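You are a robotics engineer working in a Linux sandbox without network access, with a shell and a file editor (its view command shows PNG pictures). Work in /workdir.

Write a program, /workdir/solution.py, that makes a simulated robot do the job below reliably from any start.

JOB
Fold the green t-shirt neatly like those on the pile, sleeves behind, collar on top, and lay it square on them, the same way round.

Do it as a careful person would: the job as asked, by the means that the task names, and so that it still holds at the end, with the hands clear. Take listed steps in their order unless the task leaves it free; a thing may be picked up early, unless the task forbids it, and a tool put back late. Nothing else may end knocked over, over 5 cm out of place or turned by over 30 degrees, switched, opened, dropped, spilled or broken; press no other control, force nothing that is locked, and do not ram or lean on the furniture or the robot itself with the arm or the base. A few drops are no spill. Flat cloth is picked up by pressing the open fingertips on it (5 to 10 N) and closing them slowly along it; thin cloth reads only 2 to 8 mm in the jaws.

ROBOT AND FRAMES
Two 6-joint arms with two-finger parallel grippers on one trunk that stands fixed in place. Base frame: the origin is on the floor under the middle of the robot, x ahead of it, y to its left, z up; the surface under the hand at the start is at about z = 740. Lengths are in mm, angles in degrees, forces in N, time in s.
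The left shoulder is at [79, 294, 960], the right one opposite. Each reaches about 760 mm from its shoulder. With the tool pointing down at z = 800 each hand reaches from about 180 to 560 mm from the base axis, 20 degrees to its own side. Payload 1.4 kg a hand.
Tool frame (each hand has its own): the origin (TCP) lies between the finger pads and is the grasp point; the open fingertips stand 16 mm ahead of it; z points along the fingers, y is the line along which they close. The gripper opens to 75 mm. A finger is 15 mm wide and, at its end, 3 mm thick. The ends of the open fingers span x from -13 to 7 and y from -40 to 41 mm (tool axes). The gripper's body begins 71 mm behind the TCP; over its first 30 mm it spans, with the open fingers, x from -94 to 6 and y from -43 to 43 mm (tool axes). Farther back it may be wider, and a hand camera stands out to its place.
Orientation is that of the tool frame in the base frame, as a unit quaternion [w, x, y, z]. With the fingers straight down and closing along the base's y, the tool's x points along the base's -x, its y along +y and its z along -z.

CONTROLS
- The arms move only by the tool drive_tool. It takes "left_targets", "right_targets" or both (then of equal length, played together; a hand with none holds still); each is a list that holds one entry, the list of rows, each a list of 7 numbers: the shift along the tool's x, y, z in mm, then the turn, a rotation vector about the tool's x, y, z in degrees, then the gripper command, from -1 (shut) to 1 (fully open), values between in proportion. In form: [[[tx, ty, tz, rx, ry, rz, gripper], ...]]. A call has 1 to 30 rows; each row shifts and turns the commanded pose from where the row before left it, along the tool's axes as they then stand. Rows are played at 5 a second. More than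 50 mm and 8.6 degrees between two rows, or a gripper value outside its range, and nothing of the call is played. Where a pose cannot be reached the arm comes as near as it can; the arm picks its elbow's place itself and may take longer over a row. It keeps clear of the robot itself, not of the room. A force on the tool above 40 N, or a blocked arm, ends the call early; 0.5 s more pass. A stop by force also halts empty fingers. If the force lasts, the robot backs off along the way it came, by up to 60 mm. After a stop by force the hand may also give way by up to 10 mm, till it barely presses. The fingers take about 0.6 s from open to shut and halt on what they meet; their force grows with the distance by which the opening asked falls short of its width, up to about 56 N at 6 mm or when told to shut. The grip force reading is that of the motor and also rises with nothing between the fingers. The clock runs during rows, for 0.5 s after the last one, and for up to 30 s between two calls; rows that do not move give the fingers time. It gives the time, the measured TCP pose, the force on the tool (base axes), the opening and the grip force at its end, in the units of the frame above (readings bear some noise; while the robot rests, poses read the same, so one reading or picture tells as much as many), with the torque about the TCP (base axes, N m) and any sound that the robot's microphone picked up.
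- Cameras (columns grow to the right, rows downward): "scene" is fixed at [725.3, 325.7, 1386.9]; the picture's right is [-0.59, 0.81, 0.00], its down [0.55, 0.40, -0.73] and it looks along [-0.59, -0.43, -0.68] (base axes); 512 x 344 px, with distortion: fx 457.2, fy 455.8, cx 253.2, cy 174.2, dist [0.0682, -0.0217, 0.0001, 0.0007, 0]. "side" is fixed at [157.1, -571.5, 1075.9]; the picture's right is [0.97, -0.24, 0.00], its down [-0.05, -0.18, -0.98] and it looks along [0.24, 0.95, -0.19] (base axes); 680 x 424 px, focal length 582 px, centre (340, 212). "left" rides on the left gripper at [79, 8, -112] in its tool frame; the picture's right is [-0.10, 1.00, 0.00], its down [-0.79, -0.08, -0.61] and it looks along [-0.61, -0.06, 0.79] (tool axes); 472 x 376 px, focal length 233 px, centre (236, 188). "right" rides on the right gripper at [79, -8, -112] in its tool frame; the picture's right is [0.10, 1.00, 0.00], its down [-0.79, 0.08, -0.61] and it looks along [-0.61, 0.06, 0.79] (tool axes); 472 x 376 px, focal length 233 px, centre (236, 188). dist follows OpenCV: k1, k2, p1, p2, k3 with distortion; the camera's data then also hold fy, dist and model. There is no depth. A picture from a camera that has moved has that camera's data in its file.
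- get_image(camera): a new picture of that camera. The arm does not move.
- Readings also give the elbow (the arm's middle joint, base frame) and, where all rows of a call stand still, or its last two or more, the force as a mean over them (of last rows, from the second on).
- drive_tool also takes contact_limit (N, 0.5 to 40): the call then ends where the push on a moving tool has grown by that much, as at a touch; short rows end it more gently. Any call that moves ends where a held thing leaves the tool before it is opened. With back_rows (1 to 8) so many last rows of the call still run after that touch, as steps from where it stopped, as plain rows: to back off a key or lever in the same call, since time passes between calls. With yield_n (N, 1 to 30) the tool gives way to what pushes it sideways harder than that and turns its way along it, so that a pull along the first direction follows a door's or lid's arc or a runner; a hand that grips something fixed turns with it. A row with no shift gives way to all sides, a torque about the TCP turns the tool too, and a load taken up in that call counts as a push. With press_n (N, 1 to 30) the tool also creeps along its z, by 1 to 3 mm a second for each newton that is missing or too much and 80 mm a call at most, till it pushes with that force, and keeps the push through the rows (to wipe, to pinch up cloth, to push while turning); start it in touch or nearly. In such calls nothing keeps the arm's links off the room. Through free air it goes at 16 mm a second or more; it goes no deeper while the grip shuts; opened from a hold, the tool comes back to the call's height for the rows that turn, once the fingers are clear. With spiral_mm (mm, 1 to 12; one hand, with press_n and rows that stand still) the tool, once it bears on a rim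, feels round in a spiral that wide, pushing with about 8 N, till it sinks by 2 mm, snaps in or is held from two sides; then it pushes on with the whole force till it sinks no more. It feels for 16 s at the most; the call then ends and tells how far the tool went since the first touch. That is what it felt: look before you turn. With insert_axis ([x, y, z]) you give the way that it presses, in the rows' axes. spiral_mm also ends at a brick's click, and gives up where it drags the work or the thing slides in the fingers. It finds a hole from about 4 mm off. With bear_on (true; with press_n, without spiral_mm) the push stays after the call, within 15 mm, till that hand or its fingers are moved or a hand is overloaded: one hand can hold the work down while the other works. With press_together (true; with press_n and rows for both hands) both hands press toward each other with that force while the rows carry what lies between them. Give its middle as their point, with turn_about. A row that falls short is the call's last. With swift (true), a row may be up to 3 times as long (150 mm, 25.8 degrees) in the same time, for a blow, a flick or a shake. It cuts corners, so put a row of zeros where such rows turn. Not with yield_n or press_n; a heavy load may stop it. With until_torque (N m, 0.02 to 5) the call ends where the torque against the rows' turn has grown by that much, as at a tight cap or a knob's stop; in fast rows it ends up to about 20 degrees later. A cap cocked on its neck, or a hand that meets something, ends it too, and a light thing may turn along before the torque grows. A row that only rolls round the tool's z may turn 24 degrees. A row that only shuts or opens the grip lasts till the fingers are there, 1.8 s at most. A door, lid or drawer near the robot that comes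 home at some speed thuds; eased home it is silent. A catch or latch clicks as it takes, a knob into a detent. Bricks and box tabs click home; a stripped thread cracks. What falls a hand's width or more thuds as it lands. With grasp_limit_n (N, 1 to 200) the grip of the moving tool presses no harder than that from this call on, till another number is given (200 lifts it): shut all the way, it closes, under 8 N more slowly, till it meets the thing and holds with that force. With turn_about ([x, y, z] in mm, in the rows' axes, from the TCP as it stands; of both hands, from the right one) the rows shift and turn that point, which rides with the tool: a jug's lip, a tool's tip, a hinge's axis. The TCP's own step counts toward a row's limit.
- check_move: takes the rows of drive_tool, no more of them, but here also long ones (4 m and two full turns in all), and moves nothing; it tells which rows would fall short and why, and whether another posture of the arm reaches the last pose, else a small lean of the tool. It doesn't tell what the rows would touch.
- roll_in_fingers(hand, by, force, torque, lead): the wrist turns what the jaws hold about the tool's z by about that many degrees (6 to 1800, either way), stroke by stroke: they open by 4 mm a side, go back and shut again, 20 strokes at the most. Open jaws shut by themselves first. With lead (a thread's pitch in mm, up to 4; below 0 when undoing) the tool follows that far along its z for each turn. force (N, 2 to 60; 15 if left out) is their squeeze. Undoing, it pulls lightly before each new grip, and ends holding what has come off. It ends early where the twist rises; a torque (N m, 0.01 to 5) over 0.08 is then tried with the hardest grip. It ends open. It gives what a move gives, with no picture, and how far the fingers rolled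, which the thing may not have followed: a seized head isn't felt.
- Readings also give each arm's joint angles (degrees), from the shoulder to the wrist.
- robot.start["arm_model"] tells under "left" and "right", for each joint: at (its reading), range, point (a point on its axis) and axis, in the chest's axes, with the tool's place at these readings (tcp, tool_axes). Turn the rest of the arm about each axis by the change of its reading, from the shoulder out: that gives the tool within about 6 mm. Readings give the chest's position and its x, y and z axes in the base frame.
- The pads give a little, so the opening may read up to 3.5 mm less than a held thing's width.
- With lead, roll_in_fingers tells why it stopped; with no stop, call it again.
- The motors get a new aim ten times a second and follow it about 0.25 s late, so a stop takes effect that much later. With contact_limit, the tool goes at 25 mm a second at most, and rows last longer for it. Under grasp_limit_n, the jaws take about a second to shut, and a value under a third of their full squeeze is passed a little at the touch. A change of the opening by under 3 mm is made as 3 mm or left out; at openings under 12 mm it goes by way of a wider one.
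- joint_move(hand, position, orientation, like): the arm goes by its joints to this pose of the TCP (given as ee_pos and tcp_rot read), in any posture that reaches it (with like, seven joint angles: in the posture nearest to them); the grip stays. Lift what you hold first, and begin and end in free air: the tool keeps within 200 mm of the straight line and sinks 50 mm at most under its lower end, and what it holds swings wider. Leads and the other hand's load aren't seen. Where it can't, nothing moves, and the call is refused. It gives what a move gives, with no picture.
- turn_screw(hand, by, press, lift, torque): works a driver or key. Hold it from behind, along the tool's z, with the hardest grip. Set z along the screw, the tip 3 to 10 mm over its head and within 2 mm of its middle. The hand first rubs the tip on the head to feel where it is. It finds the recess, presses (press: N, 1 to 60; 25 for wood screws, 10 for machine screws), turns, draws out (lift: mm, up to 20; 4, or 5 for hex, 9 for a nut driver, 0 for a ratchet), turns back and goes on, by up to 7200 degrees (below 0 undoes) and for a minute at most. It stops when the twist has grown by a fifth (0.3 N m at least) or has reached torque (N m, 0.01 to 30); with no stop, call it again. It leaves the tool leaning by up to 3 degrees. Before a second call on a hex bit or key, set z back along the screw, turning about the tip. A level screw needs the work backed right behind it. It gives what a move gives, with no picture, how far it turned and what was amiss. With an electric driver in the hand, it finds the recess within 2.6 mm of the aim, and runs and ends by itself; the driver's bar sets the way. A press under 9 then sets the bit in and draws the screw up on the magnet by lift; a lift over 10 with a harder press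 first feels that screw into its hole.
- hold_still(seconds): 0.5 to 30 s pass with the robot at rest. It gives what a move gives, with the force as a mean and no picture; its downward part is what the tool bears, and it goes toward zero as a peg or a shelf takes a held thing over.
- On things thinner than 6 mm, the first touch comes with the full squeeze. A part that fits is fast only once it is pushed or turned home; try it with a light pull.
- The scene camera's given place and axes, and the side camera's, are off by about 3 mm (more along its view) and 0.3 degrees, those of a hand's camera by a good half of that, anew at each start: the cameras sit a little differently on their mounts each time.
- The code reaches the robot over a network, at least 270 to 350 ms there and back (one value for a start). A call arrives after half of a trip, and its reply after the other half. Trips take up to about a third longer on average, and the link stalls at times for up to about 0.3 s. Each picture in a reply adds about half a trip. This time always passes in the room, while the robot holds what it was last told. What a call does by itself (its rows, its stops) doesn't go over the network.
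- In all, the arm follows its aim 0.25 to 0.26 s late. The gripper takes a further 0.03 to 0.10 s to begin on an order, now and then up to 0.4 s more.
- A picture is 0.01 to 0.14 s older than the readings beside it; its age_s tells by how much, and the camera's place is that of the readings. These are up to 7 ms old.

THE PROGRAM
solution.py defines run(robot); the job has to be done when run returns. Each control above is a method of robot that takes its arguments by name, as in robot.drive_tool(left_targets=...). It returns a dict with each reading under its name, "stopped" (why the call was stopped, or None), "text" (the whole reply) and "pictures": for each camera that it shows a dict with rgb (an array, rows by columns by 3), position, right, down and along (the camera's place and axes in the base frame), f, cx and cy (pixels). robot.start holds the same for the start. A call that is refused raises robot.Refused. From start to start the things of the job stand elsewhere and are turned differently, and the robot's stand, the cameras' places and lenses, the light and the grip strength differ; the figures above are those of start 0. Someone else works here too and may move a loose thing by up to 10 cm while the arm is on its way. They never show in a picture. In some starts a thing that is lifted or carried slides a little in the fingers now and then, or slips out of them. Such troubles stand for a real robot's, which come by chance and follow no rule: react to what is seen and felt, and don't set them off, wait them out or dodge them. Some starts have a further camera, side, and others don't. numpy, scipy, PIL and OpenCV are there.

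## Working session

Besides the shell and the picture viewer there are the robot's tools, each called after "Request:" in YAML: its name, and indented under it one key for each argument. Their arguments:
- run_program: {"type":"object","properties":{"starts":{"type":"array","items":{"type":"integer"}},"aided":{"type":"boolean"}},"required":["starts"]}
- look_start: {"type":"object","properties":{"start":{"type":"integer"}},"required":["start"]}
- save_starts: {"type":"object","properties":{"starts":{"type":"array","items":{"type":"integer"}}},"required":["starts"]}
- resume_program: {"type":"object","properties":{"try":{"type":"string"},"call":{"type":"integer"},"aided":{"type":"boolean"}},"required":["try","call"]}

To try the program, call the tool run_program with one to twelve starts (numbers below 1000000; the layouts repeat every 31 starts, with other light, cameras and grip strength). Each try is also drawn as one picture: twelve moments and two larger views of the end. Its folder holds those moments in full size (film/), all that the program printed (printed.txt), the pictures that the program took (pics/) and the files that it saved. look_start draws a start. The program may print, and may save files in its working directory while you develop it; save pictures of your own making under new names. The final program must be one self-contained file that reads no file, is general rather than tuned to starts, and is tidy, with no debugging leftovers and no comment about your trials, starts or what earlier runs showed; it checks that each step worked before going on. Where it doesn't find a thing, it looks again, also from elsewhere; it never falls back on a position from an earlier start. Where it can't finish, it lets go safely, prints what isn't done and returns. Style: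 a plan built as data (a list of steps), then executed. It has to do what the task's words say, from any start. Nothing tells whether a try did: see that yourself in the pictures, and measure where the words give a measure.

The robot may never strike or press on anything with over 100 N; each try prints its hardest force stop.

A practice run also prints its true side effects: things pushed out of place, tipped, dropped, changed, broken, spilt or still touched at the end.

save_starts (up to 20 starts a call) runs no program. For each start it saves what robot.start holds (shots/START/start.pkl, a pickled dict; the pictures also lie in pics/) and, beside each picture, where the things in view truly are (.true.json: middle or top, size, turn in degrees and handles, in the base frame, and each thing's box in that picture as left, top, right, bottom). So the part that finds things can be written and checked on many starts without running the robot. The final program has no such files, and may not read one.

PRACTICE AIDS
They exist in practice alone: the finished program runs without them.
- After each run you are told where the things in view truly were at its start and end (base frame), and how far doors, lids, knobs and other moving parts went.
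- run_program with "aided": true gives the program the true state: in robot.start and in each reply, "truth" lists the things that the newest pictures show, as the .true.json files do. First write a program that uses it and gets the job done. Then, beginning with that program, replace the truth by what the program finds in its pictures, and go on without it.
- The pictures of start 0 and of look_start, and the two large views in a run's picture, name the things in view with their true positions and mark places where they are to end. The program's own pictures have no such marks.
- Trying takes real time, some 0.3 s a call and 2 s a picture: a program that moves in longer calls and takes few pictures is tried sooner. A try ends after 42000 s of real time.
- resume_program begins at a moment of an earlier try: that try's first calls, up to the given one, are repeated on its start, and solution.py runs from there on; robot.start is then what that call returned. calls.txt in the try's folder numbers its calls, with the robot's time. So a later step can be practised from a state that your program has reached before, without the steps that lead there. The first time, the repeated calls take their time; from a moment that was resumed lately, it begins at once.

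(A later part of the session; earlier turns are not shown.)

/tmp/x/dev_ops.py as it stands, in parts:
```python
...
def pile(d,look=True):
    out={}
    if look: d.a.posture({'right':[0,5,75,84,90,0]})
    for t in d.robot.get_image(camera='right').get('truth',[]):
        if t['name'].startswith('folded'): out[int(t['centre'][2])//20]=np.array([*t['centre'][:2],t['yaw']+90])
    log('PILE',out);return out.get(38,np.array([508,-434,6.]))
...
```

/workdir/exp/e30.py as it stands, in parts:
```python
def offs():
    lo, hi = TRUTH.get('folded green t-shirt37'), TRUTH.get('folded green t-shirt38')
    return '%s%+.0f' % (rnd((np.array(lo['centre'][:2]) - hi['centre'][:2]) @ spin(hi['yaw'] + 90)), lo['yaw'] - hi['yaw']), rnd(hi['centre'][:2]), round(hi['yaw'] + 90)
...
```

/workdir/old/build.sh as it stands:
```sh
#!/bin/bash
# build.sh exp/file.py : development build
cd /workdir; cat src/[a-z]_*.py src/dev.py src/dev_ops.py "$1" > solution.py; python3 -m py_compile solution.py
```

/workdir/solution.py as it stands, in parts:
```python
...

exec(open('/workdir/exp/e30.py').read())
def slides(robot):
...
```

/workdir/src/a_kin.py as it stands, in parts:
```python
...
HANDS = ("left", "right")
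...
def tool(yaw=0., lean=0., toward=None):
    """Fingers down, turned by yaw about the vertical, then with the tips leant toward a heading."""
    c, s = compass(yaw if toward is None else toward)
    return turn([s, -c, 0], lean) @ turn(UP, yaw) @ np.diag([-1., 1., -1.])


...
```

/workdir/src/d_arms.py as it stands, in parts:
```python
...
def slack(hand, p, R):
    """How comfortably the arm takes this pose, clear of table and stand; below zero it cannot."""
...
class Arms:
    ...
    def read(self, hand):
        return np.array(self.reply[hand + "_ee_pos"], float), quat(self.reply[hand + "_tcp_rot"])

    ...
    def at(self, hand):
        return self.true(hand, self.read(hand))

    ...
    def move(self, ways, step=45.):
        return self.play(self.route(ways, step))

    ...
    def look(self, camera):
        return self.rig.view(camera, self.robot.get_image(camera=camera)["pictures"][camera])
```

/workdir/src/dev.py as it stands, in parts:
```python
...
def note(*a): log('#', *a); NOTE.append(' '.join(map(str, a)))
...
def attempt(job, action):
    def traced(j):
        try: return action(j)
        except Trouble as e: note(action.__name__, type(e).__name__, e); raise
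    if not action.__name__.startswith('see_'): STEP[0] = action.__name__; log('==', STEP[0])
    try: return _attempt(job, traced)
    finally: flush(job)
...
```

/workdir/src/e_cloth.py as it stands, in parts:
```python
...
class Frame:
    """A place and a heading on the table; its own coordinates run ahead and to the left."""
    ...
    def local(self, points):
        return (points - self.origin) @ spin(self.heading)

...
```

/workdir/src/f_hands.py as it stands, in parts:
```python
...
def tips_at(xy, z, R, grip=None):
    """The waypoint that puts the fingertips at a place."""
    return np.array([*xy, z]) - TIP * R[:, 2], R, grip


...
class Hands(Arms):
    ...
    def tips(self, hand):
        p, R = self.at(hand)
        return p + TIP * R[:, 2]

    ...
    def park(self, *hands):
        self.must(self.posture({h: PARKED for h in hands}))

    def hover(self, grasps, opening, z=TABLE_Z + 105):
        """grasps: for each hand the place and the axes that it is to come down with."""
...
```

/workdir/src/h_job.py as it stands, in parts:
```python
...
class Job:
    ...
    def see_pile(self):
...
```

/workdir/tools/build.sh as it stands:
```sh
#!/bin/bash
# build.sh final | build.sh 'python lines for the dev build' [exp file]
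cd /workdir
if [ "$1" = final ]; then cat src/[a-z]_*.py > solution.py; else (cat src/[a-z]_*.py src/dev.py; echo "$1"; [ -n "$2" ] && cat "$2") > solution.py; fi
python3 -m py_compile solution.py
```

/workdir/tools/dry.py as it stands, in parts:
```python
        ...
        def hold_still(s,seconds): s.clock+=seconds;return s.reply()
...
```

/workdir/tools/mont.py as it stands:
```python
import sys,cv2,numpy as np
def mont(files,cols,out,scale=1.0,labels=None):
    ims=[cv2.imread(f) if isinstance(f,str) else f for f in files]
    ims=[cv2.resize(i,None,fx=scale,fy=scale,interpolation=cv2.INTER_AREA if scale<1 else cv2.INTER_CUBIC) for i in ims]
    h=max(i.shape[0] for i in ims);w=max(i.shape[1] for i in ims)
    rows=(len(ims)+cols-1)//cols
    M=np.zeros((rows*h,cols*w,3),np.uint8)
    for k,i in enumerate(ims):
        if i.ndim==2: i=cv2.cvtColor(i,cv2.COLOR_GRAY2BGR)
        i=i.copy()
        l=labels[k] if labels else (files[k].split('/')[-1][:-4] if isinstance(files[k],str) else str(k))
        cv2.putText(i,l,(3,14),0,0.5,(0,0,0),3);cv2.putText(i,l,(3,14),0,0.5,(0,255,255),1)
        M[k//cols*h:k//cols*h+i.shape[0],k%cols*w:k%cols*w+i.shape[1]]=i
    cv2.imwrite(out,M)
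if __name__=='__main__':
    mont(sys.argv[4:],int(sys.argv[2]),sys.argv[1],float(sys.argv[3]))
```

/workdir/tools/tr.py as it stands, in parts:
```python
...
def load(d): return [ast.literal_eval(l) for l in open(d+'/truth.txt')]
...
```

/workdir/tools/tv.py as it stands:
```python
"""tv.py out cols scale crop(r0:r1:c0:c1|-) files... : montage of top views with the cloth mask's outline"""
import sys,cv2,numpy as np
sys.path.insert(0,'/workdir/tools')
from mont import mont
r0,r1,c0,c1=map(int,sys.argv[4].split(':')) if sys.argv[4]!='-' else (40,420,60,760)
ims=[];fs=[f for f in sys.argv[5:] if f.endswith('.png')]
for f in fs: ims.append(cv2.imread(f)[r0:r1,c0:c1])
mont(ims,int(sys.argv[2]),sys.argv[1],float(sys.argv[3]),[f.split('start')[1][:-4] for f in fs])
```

Request:
run_program:
  starts: [570,601,632,582]
  aided: true

```text
start 570: the program ran to its end; ended at 67 s after 77 calls; force stops 0; side effects: tee pile was pushed out of place; picture: runs/042_start570/film.png
truly, at the start (base frame, mm): green t-shirt middle [407.0, 17.0, 761.0], its own corners (two of the hem, then the upper outer ends) [[277.0, 84.0, 741.0], [426.0, 32.0, 745.0], [278.0, 6.0, 744.0], [324.0, 179.0, 741.0]], the middle of its top edge [494.0, 99.0, 741.0], 24% lying open
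truly, at the end (base frame, mm): green t-shirt middle [408.0, 23.0, 762.0], its own corners (two of the hem, then the upper outer ends) [[277.0, 84.0, 741.0], [426.0, 33.0, 745.0], [278.0, 6.0, 744.0], [324.0, 179.0, 741.0]], the middle of its top edge [493.0, 99.0, 741.0], 22% lying open; folded green t-shirt middle [517.0, -305.0, 769.0], turned -103.0 degrees; folded green t-shirt middle [520.0, -302.0, 749.0], turned -105.0 degrees
[0, 11]-2 [495, -427] -17; hover [0, 11]-2 [495, -427] z 749.0 769.0; press [0, 11]-2 [495, -427] z 749.0 768.0; 1 [0, 10]-2 [495, -426] z 749.0 768.0; 2 [0, 10]-3 [500, -399] z 749.0 768.0; 3 [0, 9]-2 [504, -376] z 749.0 768.0; 4 [1, 9]-2 [508, -354] z 749.0 768.0; 5 [2, 6]-3 [511, -332] z 749.0 768.0; 6 [3, 4]-2 [516, -305] z 749.0 768.0; up [2, 4]-2 [517, -305] z 749.0 769.0

start 601: the program ran to its end; ended at 70 s after 77 calls; force stops 0; side effects: tee pile was pushed out of place; picture: runs/042_start601/film.png
truly, at the start (base frame, mm): green t-shirt middle [407.0, 17.0, 761.0], its own corners (two of the hem, then the upper outer ends) [[277.0, 84.0, 741.0], [426.0, 32.0, 745.0], [278.0, 6.0, 744.0], [324.0, 179.0, 741.0]], the middle of its top edge [494.0, 99.0, 741.0], 24% lying open; folded green t-shirt middle [495.0, -427.0, 769.0], turned -107.0 degrees; folded green t-shirt middle [498.0, -416.0, 749.0], turned -109.0 degrees
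truly, at the end (base frame, mm): green t-shirt middle [408.0, 23.0, 762.0], its own corners (two of the hem, then the upper outer ends) [[277.0, 84.0, 741.0], [426.0, 33.0, 745.0], [278.0, 6.0, 744.0], [324.0, 179.0, 741.0]], the middle of its top edge [493.0, 99.0, 741.0], 23% lying open; folded green t-shirt middle [516.0, -308.0, 769.0], turned -102.0 degrees; folded green t-shirt middle [520.0, -305.0, 749.0], turned -105.0 degrees
[0, 11]-2 [495, -427] -17; hover [0, 11]-2 [495, -427] z 749.0 769.0; press [0, 11]-2 [495, -427] z 749.0 768.0; 1 [0, 10]-2 [495, -426] z 749.0 768.0; 2 [2, 9]-3 [502, -395] z 749.0 768.0; 3 [1, 9]-2 [504, -383] z 749.0 768.0; 4 [2, 8]-3 [508, -357] z 749.0 768.0; 5 [2, 6]-3 [513, -332] z 749.0 768.0; 6 [3, 5]-3 [516, -309] z 749.0 768.0; up [3, 4]-3 [516, -308] z 749.0 769.0

start 632: the program ran to its end; ended at 76 s after 77 calls; force stops 0; side effects: tee pile was pushed out of place; picture: runs/042_start632/film.png
truly, at the start (base frame, mm): green t-shirt middle [407.0, 17.0, 761.0], its own corners (two of the hem, then the upper outer ends) [[277.0, 84.0, 741.0], [426.0, 32.0, 745.0], [278.0, 6.0, 744.0], [324.0, 179.0, 741.0]], the middle of its top edge [494.0, 99.0, 741.0], 24% lying open; folded green t-shirt middle [495.0, -427.0, 769.0], turned -107.0 degrees; folded green t-shirt middle [498.0, -416.0, 749.0], turned -109.0 degrees
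truly, at the end (base frame, mm): green t-shirt middle [407.0, 23.0, 761.0], its own corners (two of the hem, then the upper outer ends) [[277.0, 84.0, 741.0], [426.0, 34.0, 745.0], [277.0, 6.0, 744.0], [324.0, 179.0, 741.0]], the middle of its top edge [493.0, 99.0, 741.0], 23% lying open; folded green t-shirt middle [517.0, -308.0, 769.0], turned -103.0 degrees; folded green t-shirt middle [517.0, -321.0, 749.0], turned -105.0 degrees
[0, 11]-2 [495, -427] -17; hover [0, 11]-2 [495, -427] z 749.0 769.0; press [0, 11]-2 [495, -427] z 749.0 768.0; 1 [0, 11]-2 [495, -427] z 749.0 768.0; 2 [1, -5]-3 [500, -403] z 749.0 768.0; 3 [2, -7]-3 [504, -381] z 749.0 768.0; 4 [1, -8]-3 [509, -355] z 749.0 768.0; 5 [2, -10]-3 [513, -333] z 749.0 768.0; 6 [3, -13]-2 [517, -308] z 749.0 768.0; up [3, -13]-2 [517, -308] z 749.0 769.0

start 582: the program ran to its end; ended at 69 s after 77 calls; force stops 0; side effects: tee pile was pushed out of place; picture: runs/042_start582/film.png
truly, at the start (base frame, mm): green t-shirt middle [347.0, 154.0, 761.0], its own corners (two of the hem, then the upper outer ends) [[214.0, 213.0, 741.0], [365.0, 170.0, 745.0], [219.0, 135.0, 744.0], [255.0, 311.0, 741.0]], the middle of its top edge [429.0, 240.0, 741.0], 24% lying open; folded green t-shirt middle [443.0, -401.0, 769.0], turned -106.0 degrees; folded green t-shirt middle [446.0, -391.0, 749.0], turned -108.0 degrees
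truly, at the end (base frame, mm): green t-shirt middle [347.0, 154.0, 761.0], its own corners (two of the hem, then the upper outer ends) [[214.0, 213.0, 741.0], [365.0, 170.0, 745.0], [219.0, 135.0, 744.0], [255.0, 311.0, 741.0]], the middle of its top edge [429.0, 240.0, 741.0], 24% lying open; folded green t-shirt middle [461.0, -278.0, 769.0], turned -100.0 degrees; folded green t-shirt middle [465.0, -277.0, 749.0], turned -103.0 degrees
[0, 10]-2 [443, -401] -16; hover [0, 10]-2 [443, -401] z 749.0 769.0; press [0, 10]-2 [443, -401] z 749.0 768.0; 1 [0, 10]-2 [443, -401] z 749.0 768.0; 2 [0, 9]-3 [449, -364] z 749.0 768.0; 3 [2, 8]-3 [452, -346] z 749.0 768.0; 4 [2, 5]-2 [456, -319] z 749.0 768.0; 5 [2, 4]-2 [458, -297] z 749.0 768.0; 6 [4, 2]-3 [461, -278] z 749.0 768.0; up [4, 2]-3 [461, -278] z 749.0 769.0
```

```bash
cd /workdir; cat > exp/e31.py <<'E'
exec(open('/workdir/exp/e30.py').read())
def slides(robot):
    job = Job(robot); attempt(job, Job.calibrate); job.see_pile(); hands = job.hands; hands.park(*HANDS); pile = job.pile; note(offs()[0])
    d0 = pile.origin - TRUTH['folded green t-shirt38']['centre'][:2]
    for k in range(14):
        t = TRUTH['folded green t-shirt38']; o, hd = np.array(t['centre'][:2]) + d0, t['yaw'] + 90; R = tool(hd)
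        goal = pile.origin + ([10, 70] if k % 2 == 0 else [-15, -90]); deg = pile.heading + (6 if k % 2 == 0 else -3)
        if k: hands.reply = robot.hold_still(seconds=30); hands.reply = robot.hold_still(seconds=30)
        hands.hover({"right": (o, R)}, 1., 860)
        hands.move({"right": [tips_at(o, z, R) for z in [800, *np.linspace(786, 753, 5)]]}, 25.)
        hands.move({"right": [tips_at(goal, 753, tool(deg))]}, 22.)
        here, R = hands.tips("right")[:2], hands.at("right")[1]
        hands.move({"right": [tips_at(here, z, R) for z in (770, 790, 900)]}); hands.look('right'); note(offs()[0].replace(' ', ''))
E
tools/build.sh '' exp/e31.py
```

```text
(no output)
```

Request:
run_program:
  starts: [570,663,694,725,582,585]
  aided: true

```text
start 570: the program ran to its end; ended at 957 s after 144 calls; force stops 0; side effects: tee pile was pushed out of place; picture: runs/043_start570/film.png
truly, at the start (base frame, mm): green t-shirt middle [407.0, 17.0, 761.0], its own corners (two of the hem, then the upper outer ends) [[277.0, 84.0, 741.0], [426.0, 32.0, 745.0], [278.0, 6.0, 744.0], [324.0, 179.0, 741.0]], the middle of its top edge [494.0, 99.0, 741.0], 24% lying open
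truly, at the end (base frame, mm): green t-shirt middle [407.0, 17.0, 761.0], its own corners (two of the hem, then the upper outer ends) [[277.0, 84.0, 741.0], [426.0, 32.0, 745.0], [278.0, 6.0, 744.0], [324.0, 179.0, 741.0]], the middle of its top edge [494.0, 99.0, 741.0], 24% lying open; folded green t-shirt middle [477.0, -487.0, 769.0], turned -97.0 degrees; folded green t-shirt middle [478.0, -500.0, 749.0], turned -99.0 degrees
[0, 11]-2; [2,9]-2; [5,3]-2; [3,5]-3; [5,-1]-3; [2,-8]-2; [3,-12]-2; [2,-9]-2; [3,-12]-2; [2,-9]-2; [3,-13]-2; [1,-9]-2; [3,-13]-2; [1,-8]-2; [3,-13]-2

start 663: the program ran to its end; ended at 963 s after 144 calls; force stops 0; side effects: tee pile was pushed out of place; picture: runs/043_start663/film.png
truly, at the start (base frame, mm): green t-shirt middle [407.0, 17.0, 761.0], its own corners (two of the hem, then the upper outer ends) [[277.0, 84.0, 741.0], [426.0, 32.0, 745.0], [278.0, 6.0, 744.0], [324.0, 179.0, 741.0]], the middle of its top edge [494.0, 99.0, 741.0], 24% lying open; folded green t-shirt middle [495.0, -427.0, 769.0], turned -107.0 degrees; folded green t-shirt middle [498.0, -416.0, 749.0], turned -109.0 degrees
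truly, at the end (base frame, mm): green t-shirt middle [407.0, 17.0, 761.0], its own corners (two of the hem, then the upper outer ends) [[277.0, 84.0, 741.0], [426.0, 32.0, 745.0], [278.0, 6.0, 744.0], [324.0, 179.0, 741.0]], the middle of its top edge [494.0, 99.0, 741.0], 24% lying open; folded green t-shirt middle [477.0, -487.0, 769.0], turned -94.0 degrees; folded green t-shirt middle [481.0, -489.0, 749.0], turned -97.0 degrees
[0, 11]-2; [-2,12]-3; [2,9]-2; [3,7]-3; [4,2]-3; [3,4]-2; [5,-3]-3; [3,4]-2; [5,-3]-2; [3,4]-2; [4,-3]-3; [4,3]-2; [5,-3]-3; [4,3]-2; [4,-2]-3

start 694: the program ran to its end; ended at 969 s after 144 calls; force stops 0; side effects: tee pile was pushed out of place; picture: runs/043_start694/film.png
truly, at the start (base frame, mm): green t-shirt middle [407.0, 17.0, 761.0], its own corners (two of the hem, then the upper outer ends) [[277.0, 84.0, 741.0], [426.0, 32.0, 745.0], [278.0, 6.0, 744.0], [324.0, 179.0, 741.0]], the middle of its top edge [494.0, 99.0, 741.0], 24% lying open; folded green t-shirt middle [495.0, -427.0, 769.0], turned -107.0 degrees; folded green t-shirt middle [498.0, -416.0, 749.0], turned -109.0 degrees
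truly, at the end (base frame, mm): green t-shirt middle [407.0, 17.0, 761.0], its own corners (two of the hem, then the upper outer ends) [[277.0, 84.0, 741.0], [426.0, 32.0, 745.0], [278.0, 6.0, 744.0], [324.0, 179.0, 741.0]], the middle of its top edge [494.0, 99.0, 741.0], 24% lying open; folded green t-shirt middle [480.0, -485.0, 769.0], turned -99.0 degrees; folded green t-shirt middle [484.0, -484.0, 749.0], turned -101.0 degrees
[0, 11]-2; [0,10]-2; [3,6]-2; [3,7]-3; [4,3]-2; [3,5]-3; [4,0]-3; [3,5]-2; [4,-1]-3; [2,4]-3; [4,0]-3; [3,5]-3; [4,2]-2; [2,4]-3; [4,2]-2

start 725: the program ran to its end; ended at 970 s after 144 calls; force stops 0; side effects: tee pile was pushed out of place; picture: runs/043_start725/film.png
truly, at the start (base frame, mm): green t-shirt middle [407.0, 17.0, 761.0], its own corners (two of the hem, then the upper outer ends) [[277.0, 84.0, 741.0], [426.0, 32.0, 745.0], [278.0, 6.0, 744.0], [324.0, 179.0, 741.0]], the middle of its top edge [494.0, 99.0, 741.0], 24% lying open; folded green t-shirt middle [495.0, -427.0, 769.0], turned -107.0 degrees; folded green t-shirt middle [498.0, -416.0, 749.0], turned -109.0 degrees
truly, at the end (base frame, mm): green t-shirt middle [407.0, 17.0, 761.0], its own corners (two of the hem, then the upper outer ends) [[277.0, 84.0, 741.0], [426.0, 32.0, 745.0], [278.0, 6.0, 744.0], [324.0, 179.0, 741.0]], the middle of its top edge [494.0, 99.0, 741.0], 24% lying open; folded green t-shirt middle [478.0, -487.0, 769.0], turned -97.0 degrees; folded green t-shirt middle [482.0, -488.0, 749.0], turned -100.0 degrees
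[0, 11]-2; [-1,11]-3; [2,9]-2; [3,6]-2; [4,2]-3; [3,5]-3; [4,2]-3; [3,5]-3; [4,1]-2; [3,4]-3; [4,-1]-2; [3,4]-3; [5,0]-3; [3,4]-2; [4,-1]-3

start 582: the program ran to its end; ended at 960 s after 144 calls; force stops 0; side effects: tee pile was pushed out of place; picture: runs/043_start582/film.png
truly, at the start (base frame, mm): green t-shirt middle [347.0, 154.0, 761.0], its own corners (two of the hem, then the upper outer ends) [[214.0, 213.0, 741.0], [365.0, 170.0, 745.0], [219.0, 135.0, 744.0], [255.0, 311.0, 741.0]], the middle of its top edge [429.0, 240.0, 741.0], 24% lying open; folded green t-shirt middle [443.0, -401.0, 769.0], turned -106.0 degrees; folded green t-shirt middle [446.0, -391.0, 749.0], turned -108.0 degrees
truly, at the end (base frame, mm): green t-shirt middle [347.0, 154.0, 761.0], its own corners (two of the hem, then the upper outer ends) [[214.0, 213.0, 741.0], [365.0, 170.0, 745.0], [219.0, 135.0, 744.0], [255.0, 311.0, 741.0]], the middle of its top edge [429.0, 240.0, 741.0], 24% lying open; folded green t-shirt middle [436.0, -461.0, 769.0], turned -107.0 degrees; folded green t-shirt middle [438.0, -450.0, 749.0], turned -109.0 degrees
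[0, 10]-2; [3,7]-3; [-1,11]-2; [3,7]-2; [-1,12]-2; [3,7]-2; [-1,12]-2; [2,6]-3; [0,11]-3; [2,7]-2; [-2,12]-3; [2,7]-2; [-1,12]-2; [3,7]-2; [-1,11]-2

start 585: the program ran to its end; ended at 961 s after 144 calls; force stops 0; side effects: tee pile on the floor; tee pile was pushed out of place; tee pile was pushed out of place; picture: runs/043_start585/film.png
truly, at the start (base frame, mm): green t-shirt middle [459.0, 71.0, 761.0], its own corners (two of the hem, then the upper outer ends) [[354.0, 173.0, 741.0], [481.0, 79.0, 745.0], [332.0, 97.0, 744.0], [426.0, 249.0, 741.0]], the middle of its top edge [565.0, 124.0, 741.0], 24% lying open; folded green t-shirt middle [518.0, -460.0, 769.0], turned -102.0 degrees
truly, at the end (base frame, mm): green t-shirt middle [459.0, 71.0, 761.0], its own corners (two of the hem, then the upper outer ends) [[354.0, 173.0, 741.0], [481.0, 79.0, 745.0], [332.0, 97.0, 744.0], [426.0, 249.0, 741.0]], the middle of its top edge [565.0, 124.0, 741.0], 24% lying open; folded green t-shirt middle [499.0, -520.0, 750.0], turned -101.0 degrees
[3, 7]-3; [3,-32]-4; [4,-34]-4; [-10,-134]-6; [3,-24]-5; [-6,-126]-5; [3,-7]-7; c93 heard: thud, thud; [-8,-124]-8; [3,-81]-8; [2,-105]-7; [8,-44]-6; [24,-114]+1; c129 right hand out of reach, approached as far as the arm can: row 2 (row ; [5,-50]+2; [-10,-28]-2; [-8,43]-1
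```

```bash
cd /workdir; for s in 585 570; do grep -E '^#|\| r' runs/043_start$s/log.txt | sed -E 's/^c[0-9]+ //; s/ g7.*//' | awk '/^#/{print a[n-2] "  ||" a[n-1] "  " $0; next}{a[++n]=$0}' | head -8 | sed 's/  */ /g' | cut -c1-170; done; python3 - <<'E'
import sys; sys.path.insert(0,'tools')
from tr import *
for t in load('runs/043_start585')[:16]:
    if t[2].startswith('folded'): print(t[0],t[2][-2:],t[3]['centre'],t[3]['yaw'],t[3]['tilt'])
E
python3 - <<'E'
import pickle,numpy as np
L=pickle.load(open('/workdir/layouts.pkl','rb'))
for n in (12,27,24,23,26): print(n,L[n]['table'],L[n]['pile'])
E
```

```text
10s r1 n4 | l [407, 411, 895] l25 e[0, 2, 6] F[-2, 0, 1] ||13s r1 n7 DIP 877 | l [496, 363, 884] l15 e[1, 1, 2] F[-9, -2, -2] # [3, 7]-3
49s r2 n8 | r [513, -445, 794] l1 e[5, -2, 25] F[10, -4, 8] ||50s r2 n4 | r [523, -401, 797] l4 e[5, -27, 28] F[8, -6, 8] # [3,-32]-4
118s r2 n8 | r [523, -405, 794] l1 e[8, -2, 24] F[8, -2, 10] ||120s r3 n8 | r [502, -504, 796] l2 e[31, 18, 46] F[2, 6, 12] # [4,-34]-4
188s r2 n8 | r [497, -495, 794] l1 e[5, -2, 25] F[5, -3, 9] ||190s r3 n6 | r [523, -392, 794] l3 e[5, -18, 25] F[8, -4, 10] # [-10,-134]-6
258s r2 n8 | r [523, -394, 793] l1 e[5, 0, 24] F[2, -1, 9] ||260s r3 n9 | r [500, -508, 795] l2 e[29, 14, 46] F[1, 6, 12] # [3,-24]-5
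328s r2 n8 | r [499, -506, 794] l1 e[7, -3, 25] F[5, -2, 10] ||330s r2 n7 | r [521, -400, 787] l4 e[2, -27, 18] F[3, -5, 8] # [-6,-126]-5
398s r2 n8 | r [521, -403, 790] l1 e[6, 0, 21] F[4, 0, 7] ||400s r2 n8 | r [499, -511, 790] l1 e[28, 12, 40] F[0, 6, 12] # [3,-7]-7
468s r2 n8 | r [495, -522, 790] l1 e[5, -2, 21] F[11, -5, 7] ||470s r2 n7 ['heard: thud, thud'] | r [517, -386, 776] l1 e[-1, -12, 8] F[6, -3, 3] # [-8,-124]-8
10s r1 n4 | l [408, 412, 897] l25 e[1, 3, 8] F[-3, 1, 0] ||13s r1 n7 DIP 877 | l [494, 362, 884] l14 e[-1, 0, 1] F[-9, -2, -2] # [0, 11]-2
47s r2 n8 | r [488, -417, 793] l1 e[6, -2, 24] F[1, 0, 8] ||49s r4 n4 | r [500, -365, 794] l2 e[8, -19, 24] F[5, -4, 7] # [2,9]-2
116s r2 n8 | r [497, -366, 793] l1 e[6, 0, 24] F[-3, 1, 8] ||118s r5 n7 | r [478, -482, 796] l3 e[11, 24, 27] F[-7, 10, 7] # [5,3]-2
186s r2 n8 | r [472, -474, 794] l1 e[4, -2, 25] F[1, -1, 7] ||188s r3 n6 | r [495, -372, 795] l3 e[2, -27, 26] F[-5, -4, 8] # [3,5]-3
255s r2 n8 | r [496, -376, 792] l1 e[6, -1, 23] F[-2, 1, 8] ||257s r3 n7 | r [478, -484, 796] l3 e[11, 22, 27] F[-6, 9, 7] # [5,-1]-3
325s r2 n8 | r [469, -475, 793] l1 e[3, -2, 24] F[-3, 2, 7] ||327s r3 n6 | r [494, -368, 795] l3 e[2, -23, 26] F[0, -5, 7] # [2,-8]-2
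394s r2 n8 | r [496, -373, 793] l1 e[5, -1, 24] F[-2, 1, 7] ||397s r3 n7 | r [478, -485, 796] l2 e[10, 21, 27] F[-6, 8, 7] # [3,-12]-2
464s r2 n8 | r [472, -478, 793] l1 e[5, -2, 24] F[1, -2, 10] ||466s r3 n7 | r [496, -371, 795] l3 e[3, -25, 26] F[-5, -4, 8] # [2,-9]-2
2 38 [518.0, -460.0, 769.0] -102.0 0
2 37 [522.0, -454.0, 749.0] -105.0 0
53 38 [525.0, -420.0, 769.0] -101.0 0
53 37 [522.0, -452.0, 749.0] -105.0 0
60 38 [502.0, -509.0, 769.0] -99.0 0
60 37 [501.0, -543.0, 749.0] -103.0 0
67 38 [528.0, -411.0, 769.0] -97.0 0
67 37 [502.0, -543.0, 749.0] -103.0 0
74 38 [502.0, -519.0, 769.0] -98.0 0
74 35 [471.0, -648.0, 700.0] -104.0 0
81 38 [525.0, -419.0, 762.0] -98.0 5
81 35 [473.0, -644.0, 701.0] -104.0 0
88 38 [500.0, -536.0, 762.0] -96.0 4
88 33 [462.0, -730.0, 668.0] -103.0 40
95 38 [521.0, -420.0, 750.0] -95.0 0
12 [ 139.6382232   834.18180178 -745.62302531  546.4130655 ] [ 484.90767317 -416.17479456  -18.24634549]
27 [ 240.5520997   932.40848385 -690.16076885  605.77656444] [ 507.98224226 -445.60904142  -12.11456451]
24 [ 134.70081108  831.7532282  -648.86846636  641.1133598 ] [ 425.30338862 -394.35512015  -17.4886793 ]
23 [ 196.42390244  894.72677654 -738.34750085  559.4327671 ] [ 547.19529314 -419.09579625   10.44505086]
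26 [ 190.62997623  884.17670301 -859.9352934   441.50781429] [ 4.46615147e+02 -6.33167092e+02 -4.45858088e-01]
```

View /workdir/runs/043_start585/film.png

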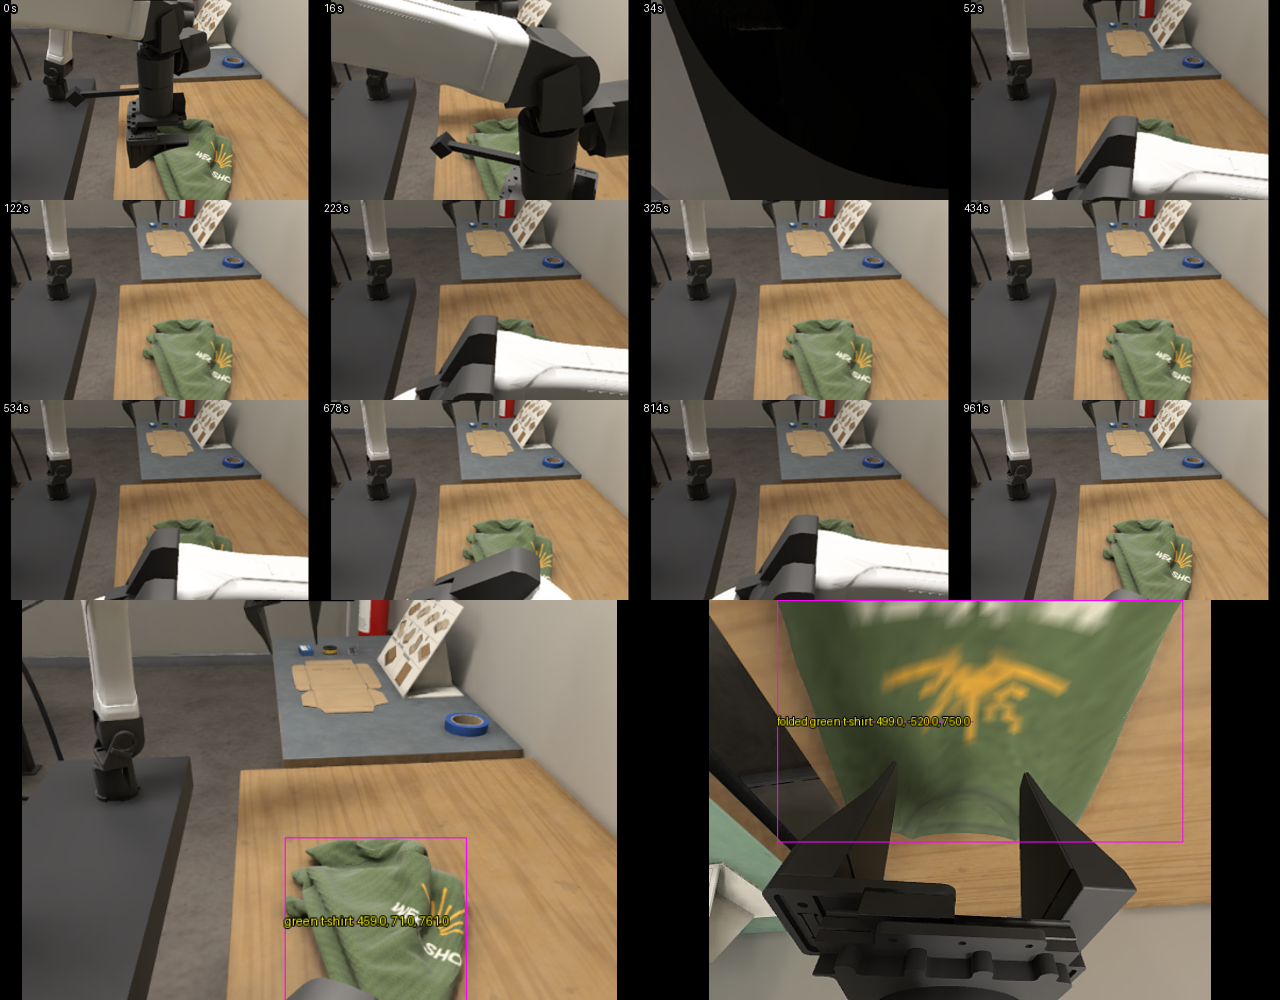

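```bash
cd /workdir; cat > exp/e31.py <<'E'
exec(open('/workdir/exp/e30.py').read())
def slides(robot):
    job = Job(robot); attempt(job, Job.calibrate); job.see_pile(); hands = job.hands; hands.park(*HANDS); pile = job.pile
    d0 = pile.origin - TRUTH['folded green t-shirt38']['centre'][:2]
    def hi(): t = TRUTH['folded green t-shirt38']; return Frame(np.array(t['centre'][:2]) + d0, t['yaw'] + 90)
    def off(): return int(hi().local(np.array(TRUTH['folded green t-shirt37']['centre'][:2]) + d0)[1])
    def slide(goal, deg, rest=0, depth=26, step=22., lean=0, yaw=0, wiggle=0):
        P = hi(); o = P.origin; R = tool(P.heading + yaw, lean, P.heading)
        for _ in range(rest): hands.reply = robot.hold_still(seconds=30)
        hands.hover({"right": (o, R)}, 1., 860)
        hands.move({"right": [tips_at(o, z, R) for z in [800, *np.linspace(786, 779 - depth, 5)]]}, 25.)
        hands.move({"right": [tips_at(o - [0, wiggle], 779 - depth, R)] * (wiggle > 0) + [tips_at(goal, 779 - depth, tool(deg + yaw, lean, deg))]}, step)
        here, R = hands.tips("right")[:2], hands.at("right")[1]
        hands.move({"right": [tips_at(here, z, R) for z in (770, 790, 900)]}); hands.look('right')
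    def repair():
        P = hi(); R = tool(P.heading + 90, 22, P.heading - 90); far = -off() + 5
        if slack('right', *tips_at(P.at(0, 180), 770, R)[:2]) < 2: R = tool(P.heading + 90, 30, P.heading - 45); op = -.8
        else: op = 1.
        hands.hover({'right': (P.at(0, 180), R)}, op, 860)
        hands.move({'right': [tips_at(P.at(0, 180), 772, R)]}); hands.move({'right': [tips_at(P.at(0, 143 - far - 6), 772, R)]}, 15.)
        hands.move({'right': [tips_at(P.at(0, 170 - far), 775, R), tips_at(P.at(0, 170 - far), 900, R)]}); hands.look('right'); hands.look('scene')
    V = dict(a=dict(rest=1), b=dict(), deep=dict(rest=1, depth=46, lean=10), slow=dict(rest=1, step=4.), lean=dict(rest=1, lean=15), yaw=dict(rest=1, yaw=-90, lean=10), wig=dict(rest=1, wiggle=35))
    for name in ['a', 'b', 'deep', 'slow', 'lean', 'yaw', 'wig', 'a', 'b']:
        b = off(); slide(pile.origin + [10, 70], pile.heading + 6, **V[name]); a = off(); s = '%s %d' % (name, a - b)
        if a < -15: repair(); s += ' fix %d' % off()
        if off() < -45: note(s); break
        b = off(); slide(pile.origin + [-15, -25], pile.heading - 3, lean=10); note(s, '/%d' % (off() - b))
E
tools/build.sh '' exp/e31.py
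```

```text
(no output)
```

Request:
run_program:
  starts: [585,616,570,632]
  aided: true

```text
start 585: the program ran to its end; ended at 404 s after 145 calls; force stops 0; side effects: none; picture: runs/044_start585/film.png
truly, at the start (base frame, mm): green t-shirt middle [459.0, 71.0, 761.0], its own corners (two of the hem, then the upper outer ends) [[354.0, 173.0, 741.0], [481.0, 79.0, 745.0], [332.0, 97.0, 744.0], [426.0, 249.0, 741.0]], the middle of its top edge [565.0, 124.0, 741.0], 24% lying open; folded green t-shirt middle [518.0, -460.0, 769.0], turned -102.0 degrees
truly, at the end (base frame, mm): green t-shirt middle [459.0, 71.0, 761.0], its own corners (two of the hem, then the upper outer ends) [[354.0, 173.0, 741.0], [481.0, 79.0, 745.0], [332.0, 97.0, 744.0], [426.0, 249.0, 741.0]], the middle of its top edge [565.0, 124.0, 741.0], 24% lying open; folded green t-shirt middle [528.0, -454.0, 769.0], turned -103.0 degrees; folded green t-shirt middle [531.0, -448.0, 749.0], turned -106.0 degrees
a -3 /1; b -1 /1; deep 0 /0; c85 right hand out of reach, approached as far as the arm can: row 5 (row ; slow 1 /0; lean 1 /0; yaw 3 /-1; wig 0 /1; a -1 /0; b -1 /-1

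start 616: the program ran to its end; ended at 403 s after 145 calls; force stops 0; side effects: none; picture: runs/044_start616/film.png
truly, at the start (base frame, mm): green t-shirt middle [459.0, 71.0, 761.0], its own corners (two of the hem, then the upper outer ends) [[354.0, 173.0, 741.0], [481.0, 79.0, 745.0], [332.0, 97.0, 744.0], [426.0, 249.0, 741.0]], the middle of its top edge [565.0, 124.0, 741.0], 24% lying open
truly, at the end (base frame, mm): green t-shirt middle [459.0, 71.0, 761.0], its own corners (two of the hem, then the upper outer ends) [[354.0, 173.0, 741.0], [481.0, 79.0, 745.0], [332.0, 97.0, 744.0], [426.0, 249.0, 741.0]], the middle of its top edge [565.0, 124.0, 741.0], 24% lying open; folded green t-shirt middle [519.0, -460.0, 769.0], turned -102.0 degrees; folded green t-shirt middle [522.0, -455.0, 749.0], turned -104.0 degrees
a 0 /-1; b -2 /1; deep -1 /1; slow 1 /0; lean 1 /-2; yaw 4 /0; wig 0 /-1; a 0 /0; b -1 /-1

start 570: the program ran to its end; ended at 397 s after 145 calls; force stops 0; side effects: none; picture: runs/044_start570/film.png
truly, at the start (base frame, mm): green t-shirt middle [407.0, 17.0, 761.0], its own corners (two of the hem, then the upper outer ends) [[277.0, 84.0, 741.0], [426.0, 32.0, 745.0], [278.0, 6.0, 744.0], [324.0, 179.0, 741.0]], the middle of its top edge [494.0, 99.0, 741.0], 24% lying open
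truly, at the end (base frame, mm): green t-shirt middle [407.0, 17.0, 761.0], its own corners (two of the hem, then the upper outer ends) [[277.0, 84.0, 741.0], [426.0, 32.0, 745.0], [278.0, 6.0, 744.0], [324.0, 179.0, 741.0]], the middle of its top edge [494.0, 99.0, 741.0], 24% lying open; folded green t-shirt middle [498.0, -425.0, 769.0], turned -105.0 degrees; folded green t-shirt middle [501.0, -417.0, 749.0], turned -107.0 degrees
a -1 /-1; b -2 /1; deep 1 /-1; slow 1 /0; lean 0 /0; yaw 2 /0; wig 0 /0; a -1 /1; b -2 /-1

start 632: the program ran to its end; ended at 412 s after 145 calls; force stops 0; side effects: none; picture: runs/044_start632/film.png
truly, at the start (base frame, mm): green t-shirt middle [407.0, 17.0, 761.0], its own corners (two of the hem, then the upper outer ends) [[277.0, 84.0, 741.0], [426.0, 32.0, 745.0], [278.0, 6.0, 744.0], [324.0, 179.0, 741.0]], the middle of its top edge [494.0, 99.0, 741.0], 24% lying open; folded green t-shirt middle [495.0, -427.0, 769.0], turned -107.0 degrees; folded green t-shirt middle [498.0, -416.0, 749.0], turned -109.0 degrees
truly, at the end (base frame, mm): green t-shirt middle [407.0, 17.0, 761.0], its own corners (two of the hem, then the upper outer ends) [[277.0, 84.0, 741.0], [426.0, 32.0, 745.0], [278.0, 6.0, 744.0], [324.0, 179.0, 741.0]], the middle of its top edge [494.0, 99.0, 741.0], 24% lying open; folded green t-shirt middle [497.0, -422.0, 769.0], turned -106.0 degrees; folded green t-shirt middle [500.0, -413.0, 749.0], turned -108.0 degrees
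a -2 /0; b -1 /1; deep -1 /0; slow 1 /0; lean 0 /1; yaw 0 /1; wig 1 /0; a -2 /0; b -1 /0
```

```bash
cd /workdir; python3 - <<'E'
import cv2,glob,numpy as np
rows=[]
for s in (566,582,561,584):
    fs=sorted(glob.glob(f'runs/037_start{s}/snap*fold_sides*.png')); print(s,[f.split('/')[-1][4:] for f in fs])
    ims=[cv2.resize(cv2.imread(f),(400,270)) for f in fs if 'scene' in f]+[cv2.resize(cv2.imread(f),(400,270)) for f in fs if '_side.png' in f][:2]
    ims+= [ims[0]*0]*(5-len(ims)); cv2.putText(ims[0],str(s),(5,15),0,.5,(0,255,255),1); rows.append(np.hstack(ims[:5]))
cv2.imwrite('v/m.png',np.vstack(rows))
E
```

```text
566 ['175_fold_sides_scene.png', '176_fold_sides_side.png', '178_fold_sides_scene.png', '179_fold_sides_side.png', '181_fold_sides_scene.png', '182_fold_sides_side.png']
582 ['198_fold_sides_scene.png', '199_fold_sides_side.png', '201_fold_sides_scene.png', '202_fold_sides_side.png', '204_fold_sides_scene.png', '205_fold_sides_side.png']
561 ['202_fold_sides_scene.png', '203_fold_sides_side.png', '205_fold_sides_scene.png', '206_fold_sides_side.png', '208_fold_sides_scene.png', '209_fold_sides_side.png']
584 ['199_fold_sides_scene.png', '200_fold_sides_side.png', '202_fold_sides_scene.png', '203_fold_sides_side.png', '205_fold_sides_scene.png', '206_fold_sides_side.png']
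```

View /workdir/v/m.png

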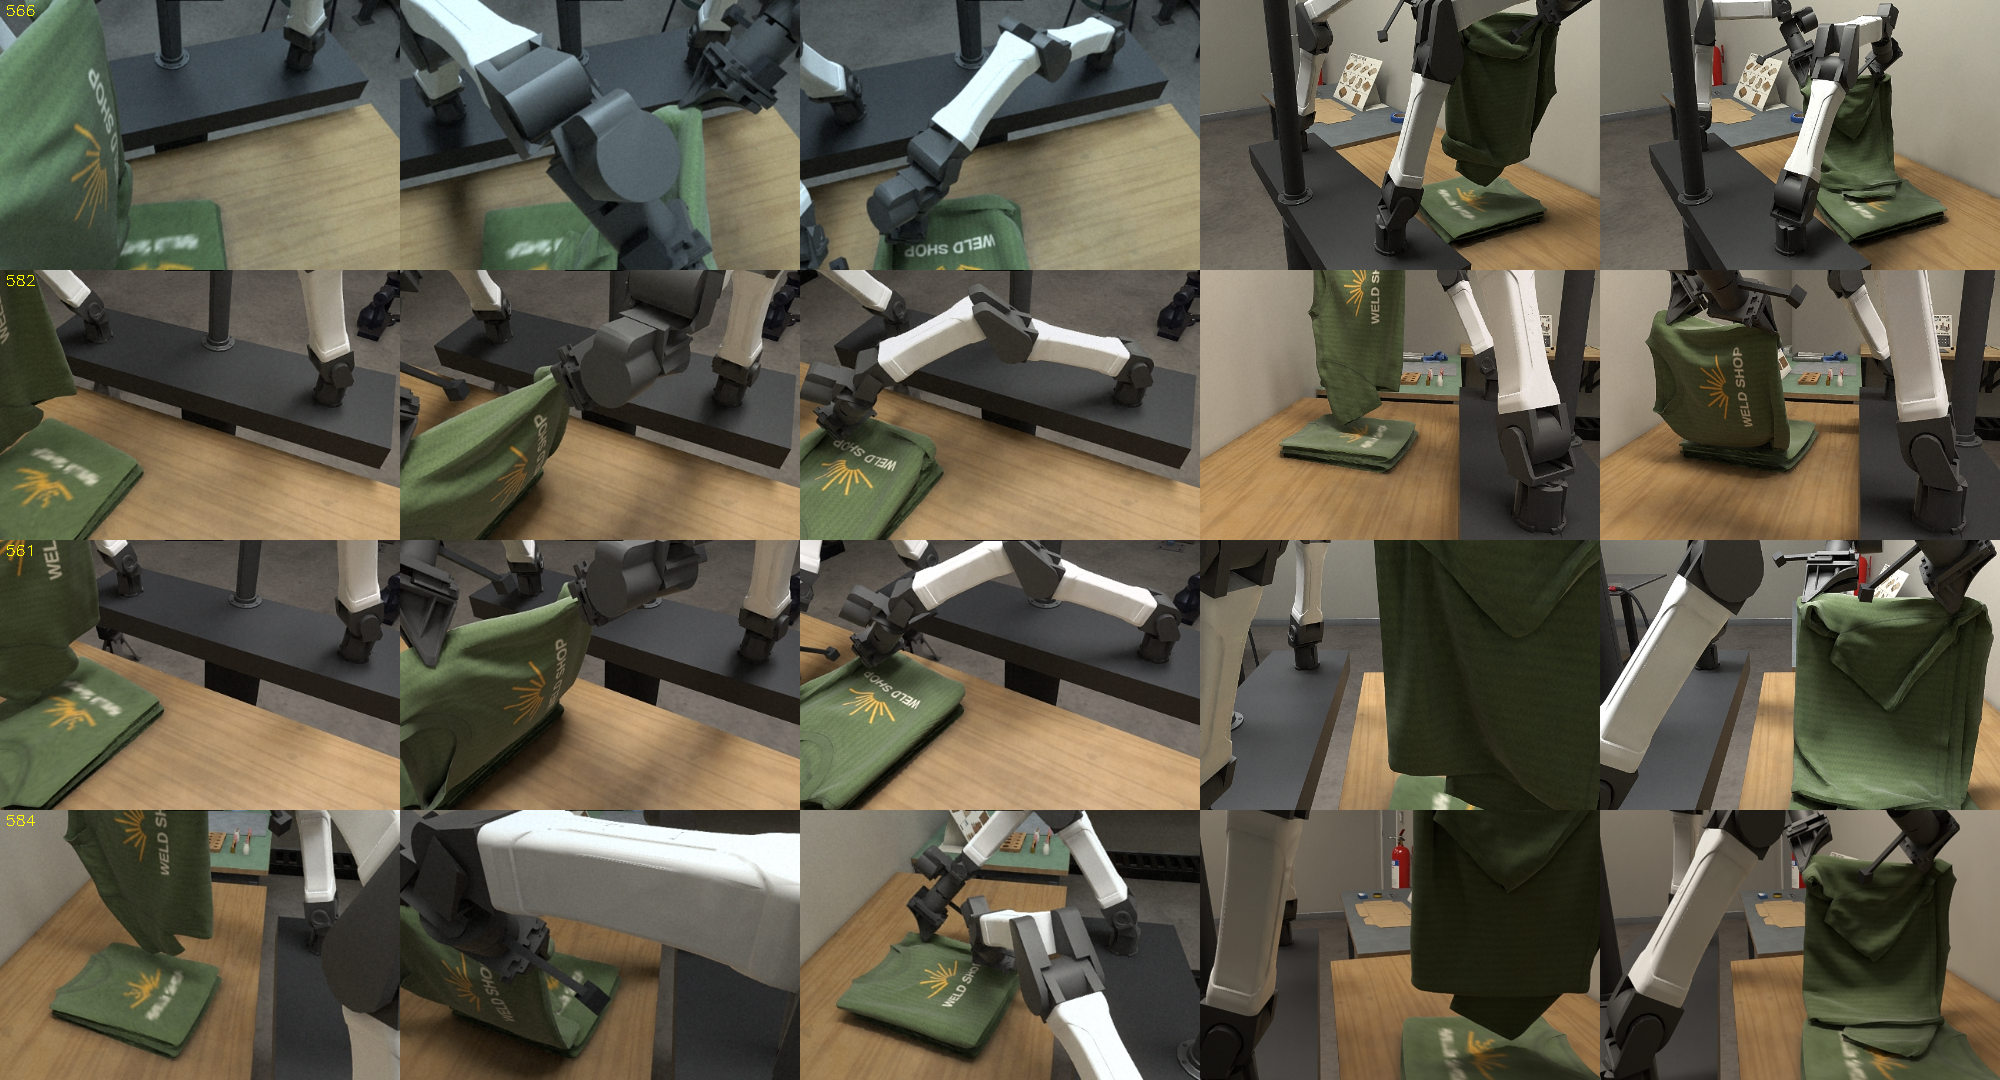

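```bash
cd /workdir; python3 - <<'E'
import cv2,glob,numpy as np
a=[cv2.imread(f)[0:340,x:x+280] for f,x in zip(sorted(glob.glob('runs/037_start582/snap*_side.png')),(130,60,110))]
a+=[cv2.imread(f)[0:340,x:x+280] for f,x in zip(sorted(glob.glob('runs/037_start566/snap*_side.png'))[:1],(350,))]
im=cv2.resize(np.hstack(a),None,fx=1.6,fy=1.6,interpolation=cv2.INTER_CUBIC); cv2.imwrite('v/m.png',np.uint8(255*(im/255.)**.7))
E
python3 tools/tv.py v/m2.png 4 0.9 90:400:110:510 runs/037_start{566,582,561,584}/top*_spread.png runs/037_start{566,582,561,584}/top*_straighten.png
```

```text
(no output)
```

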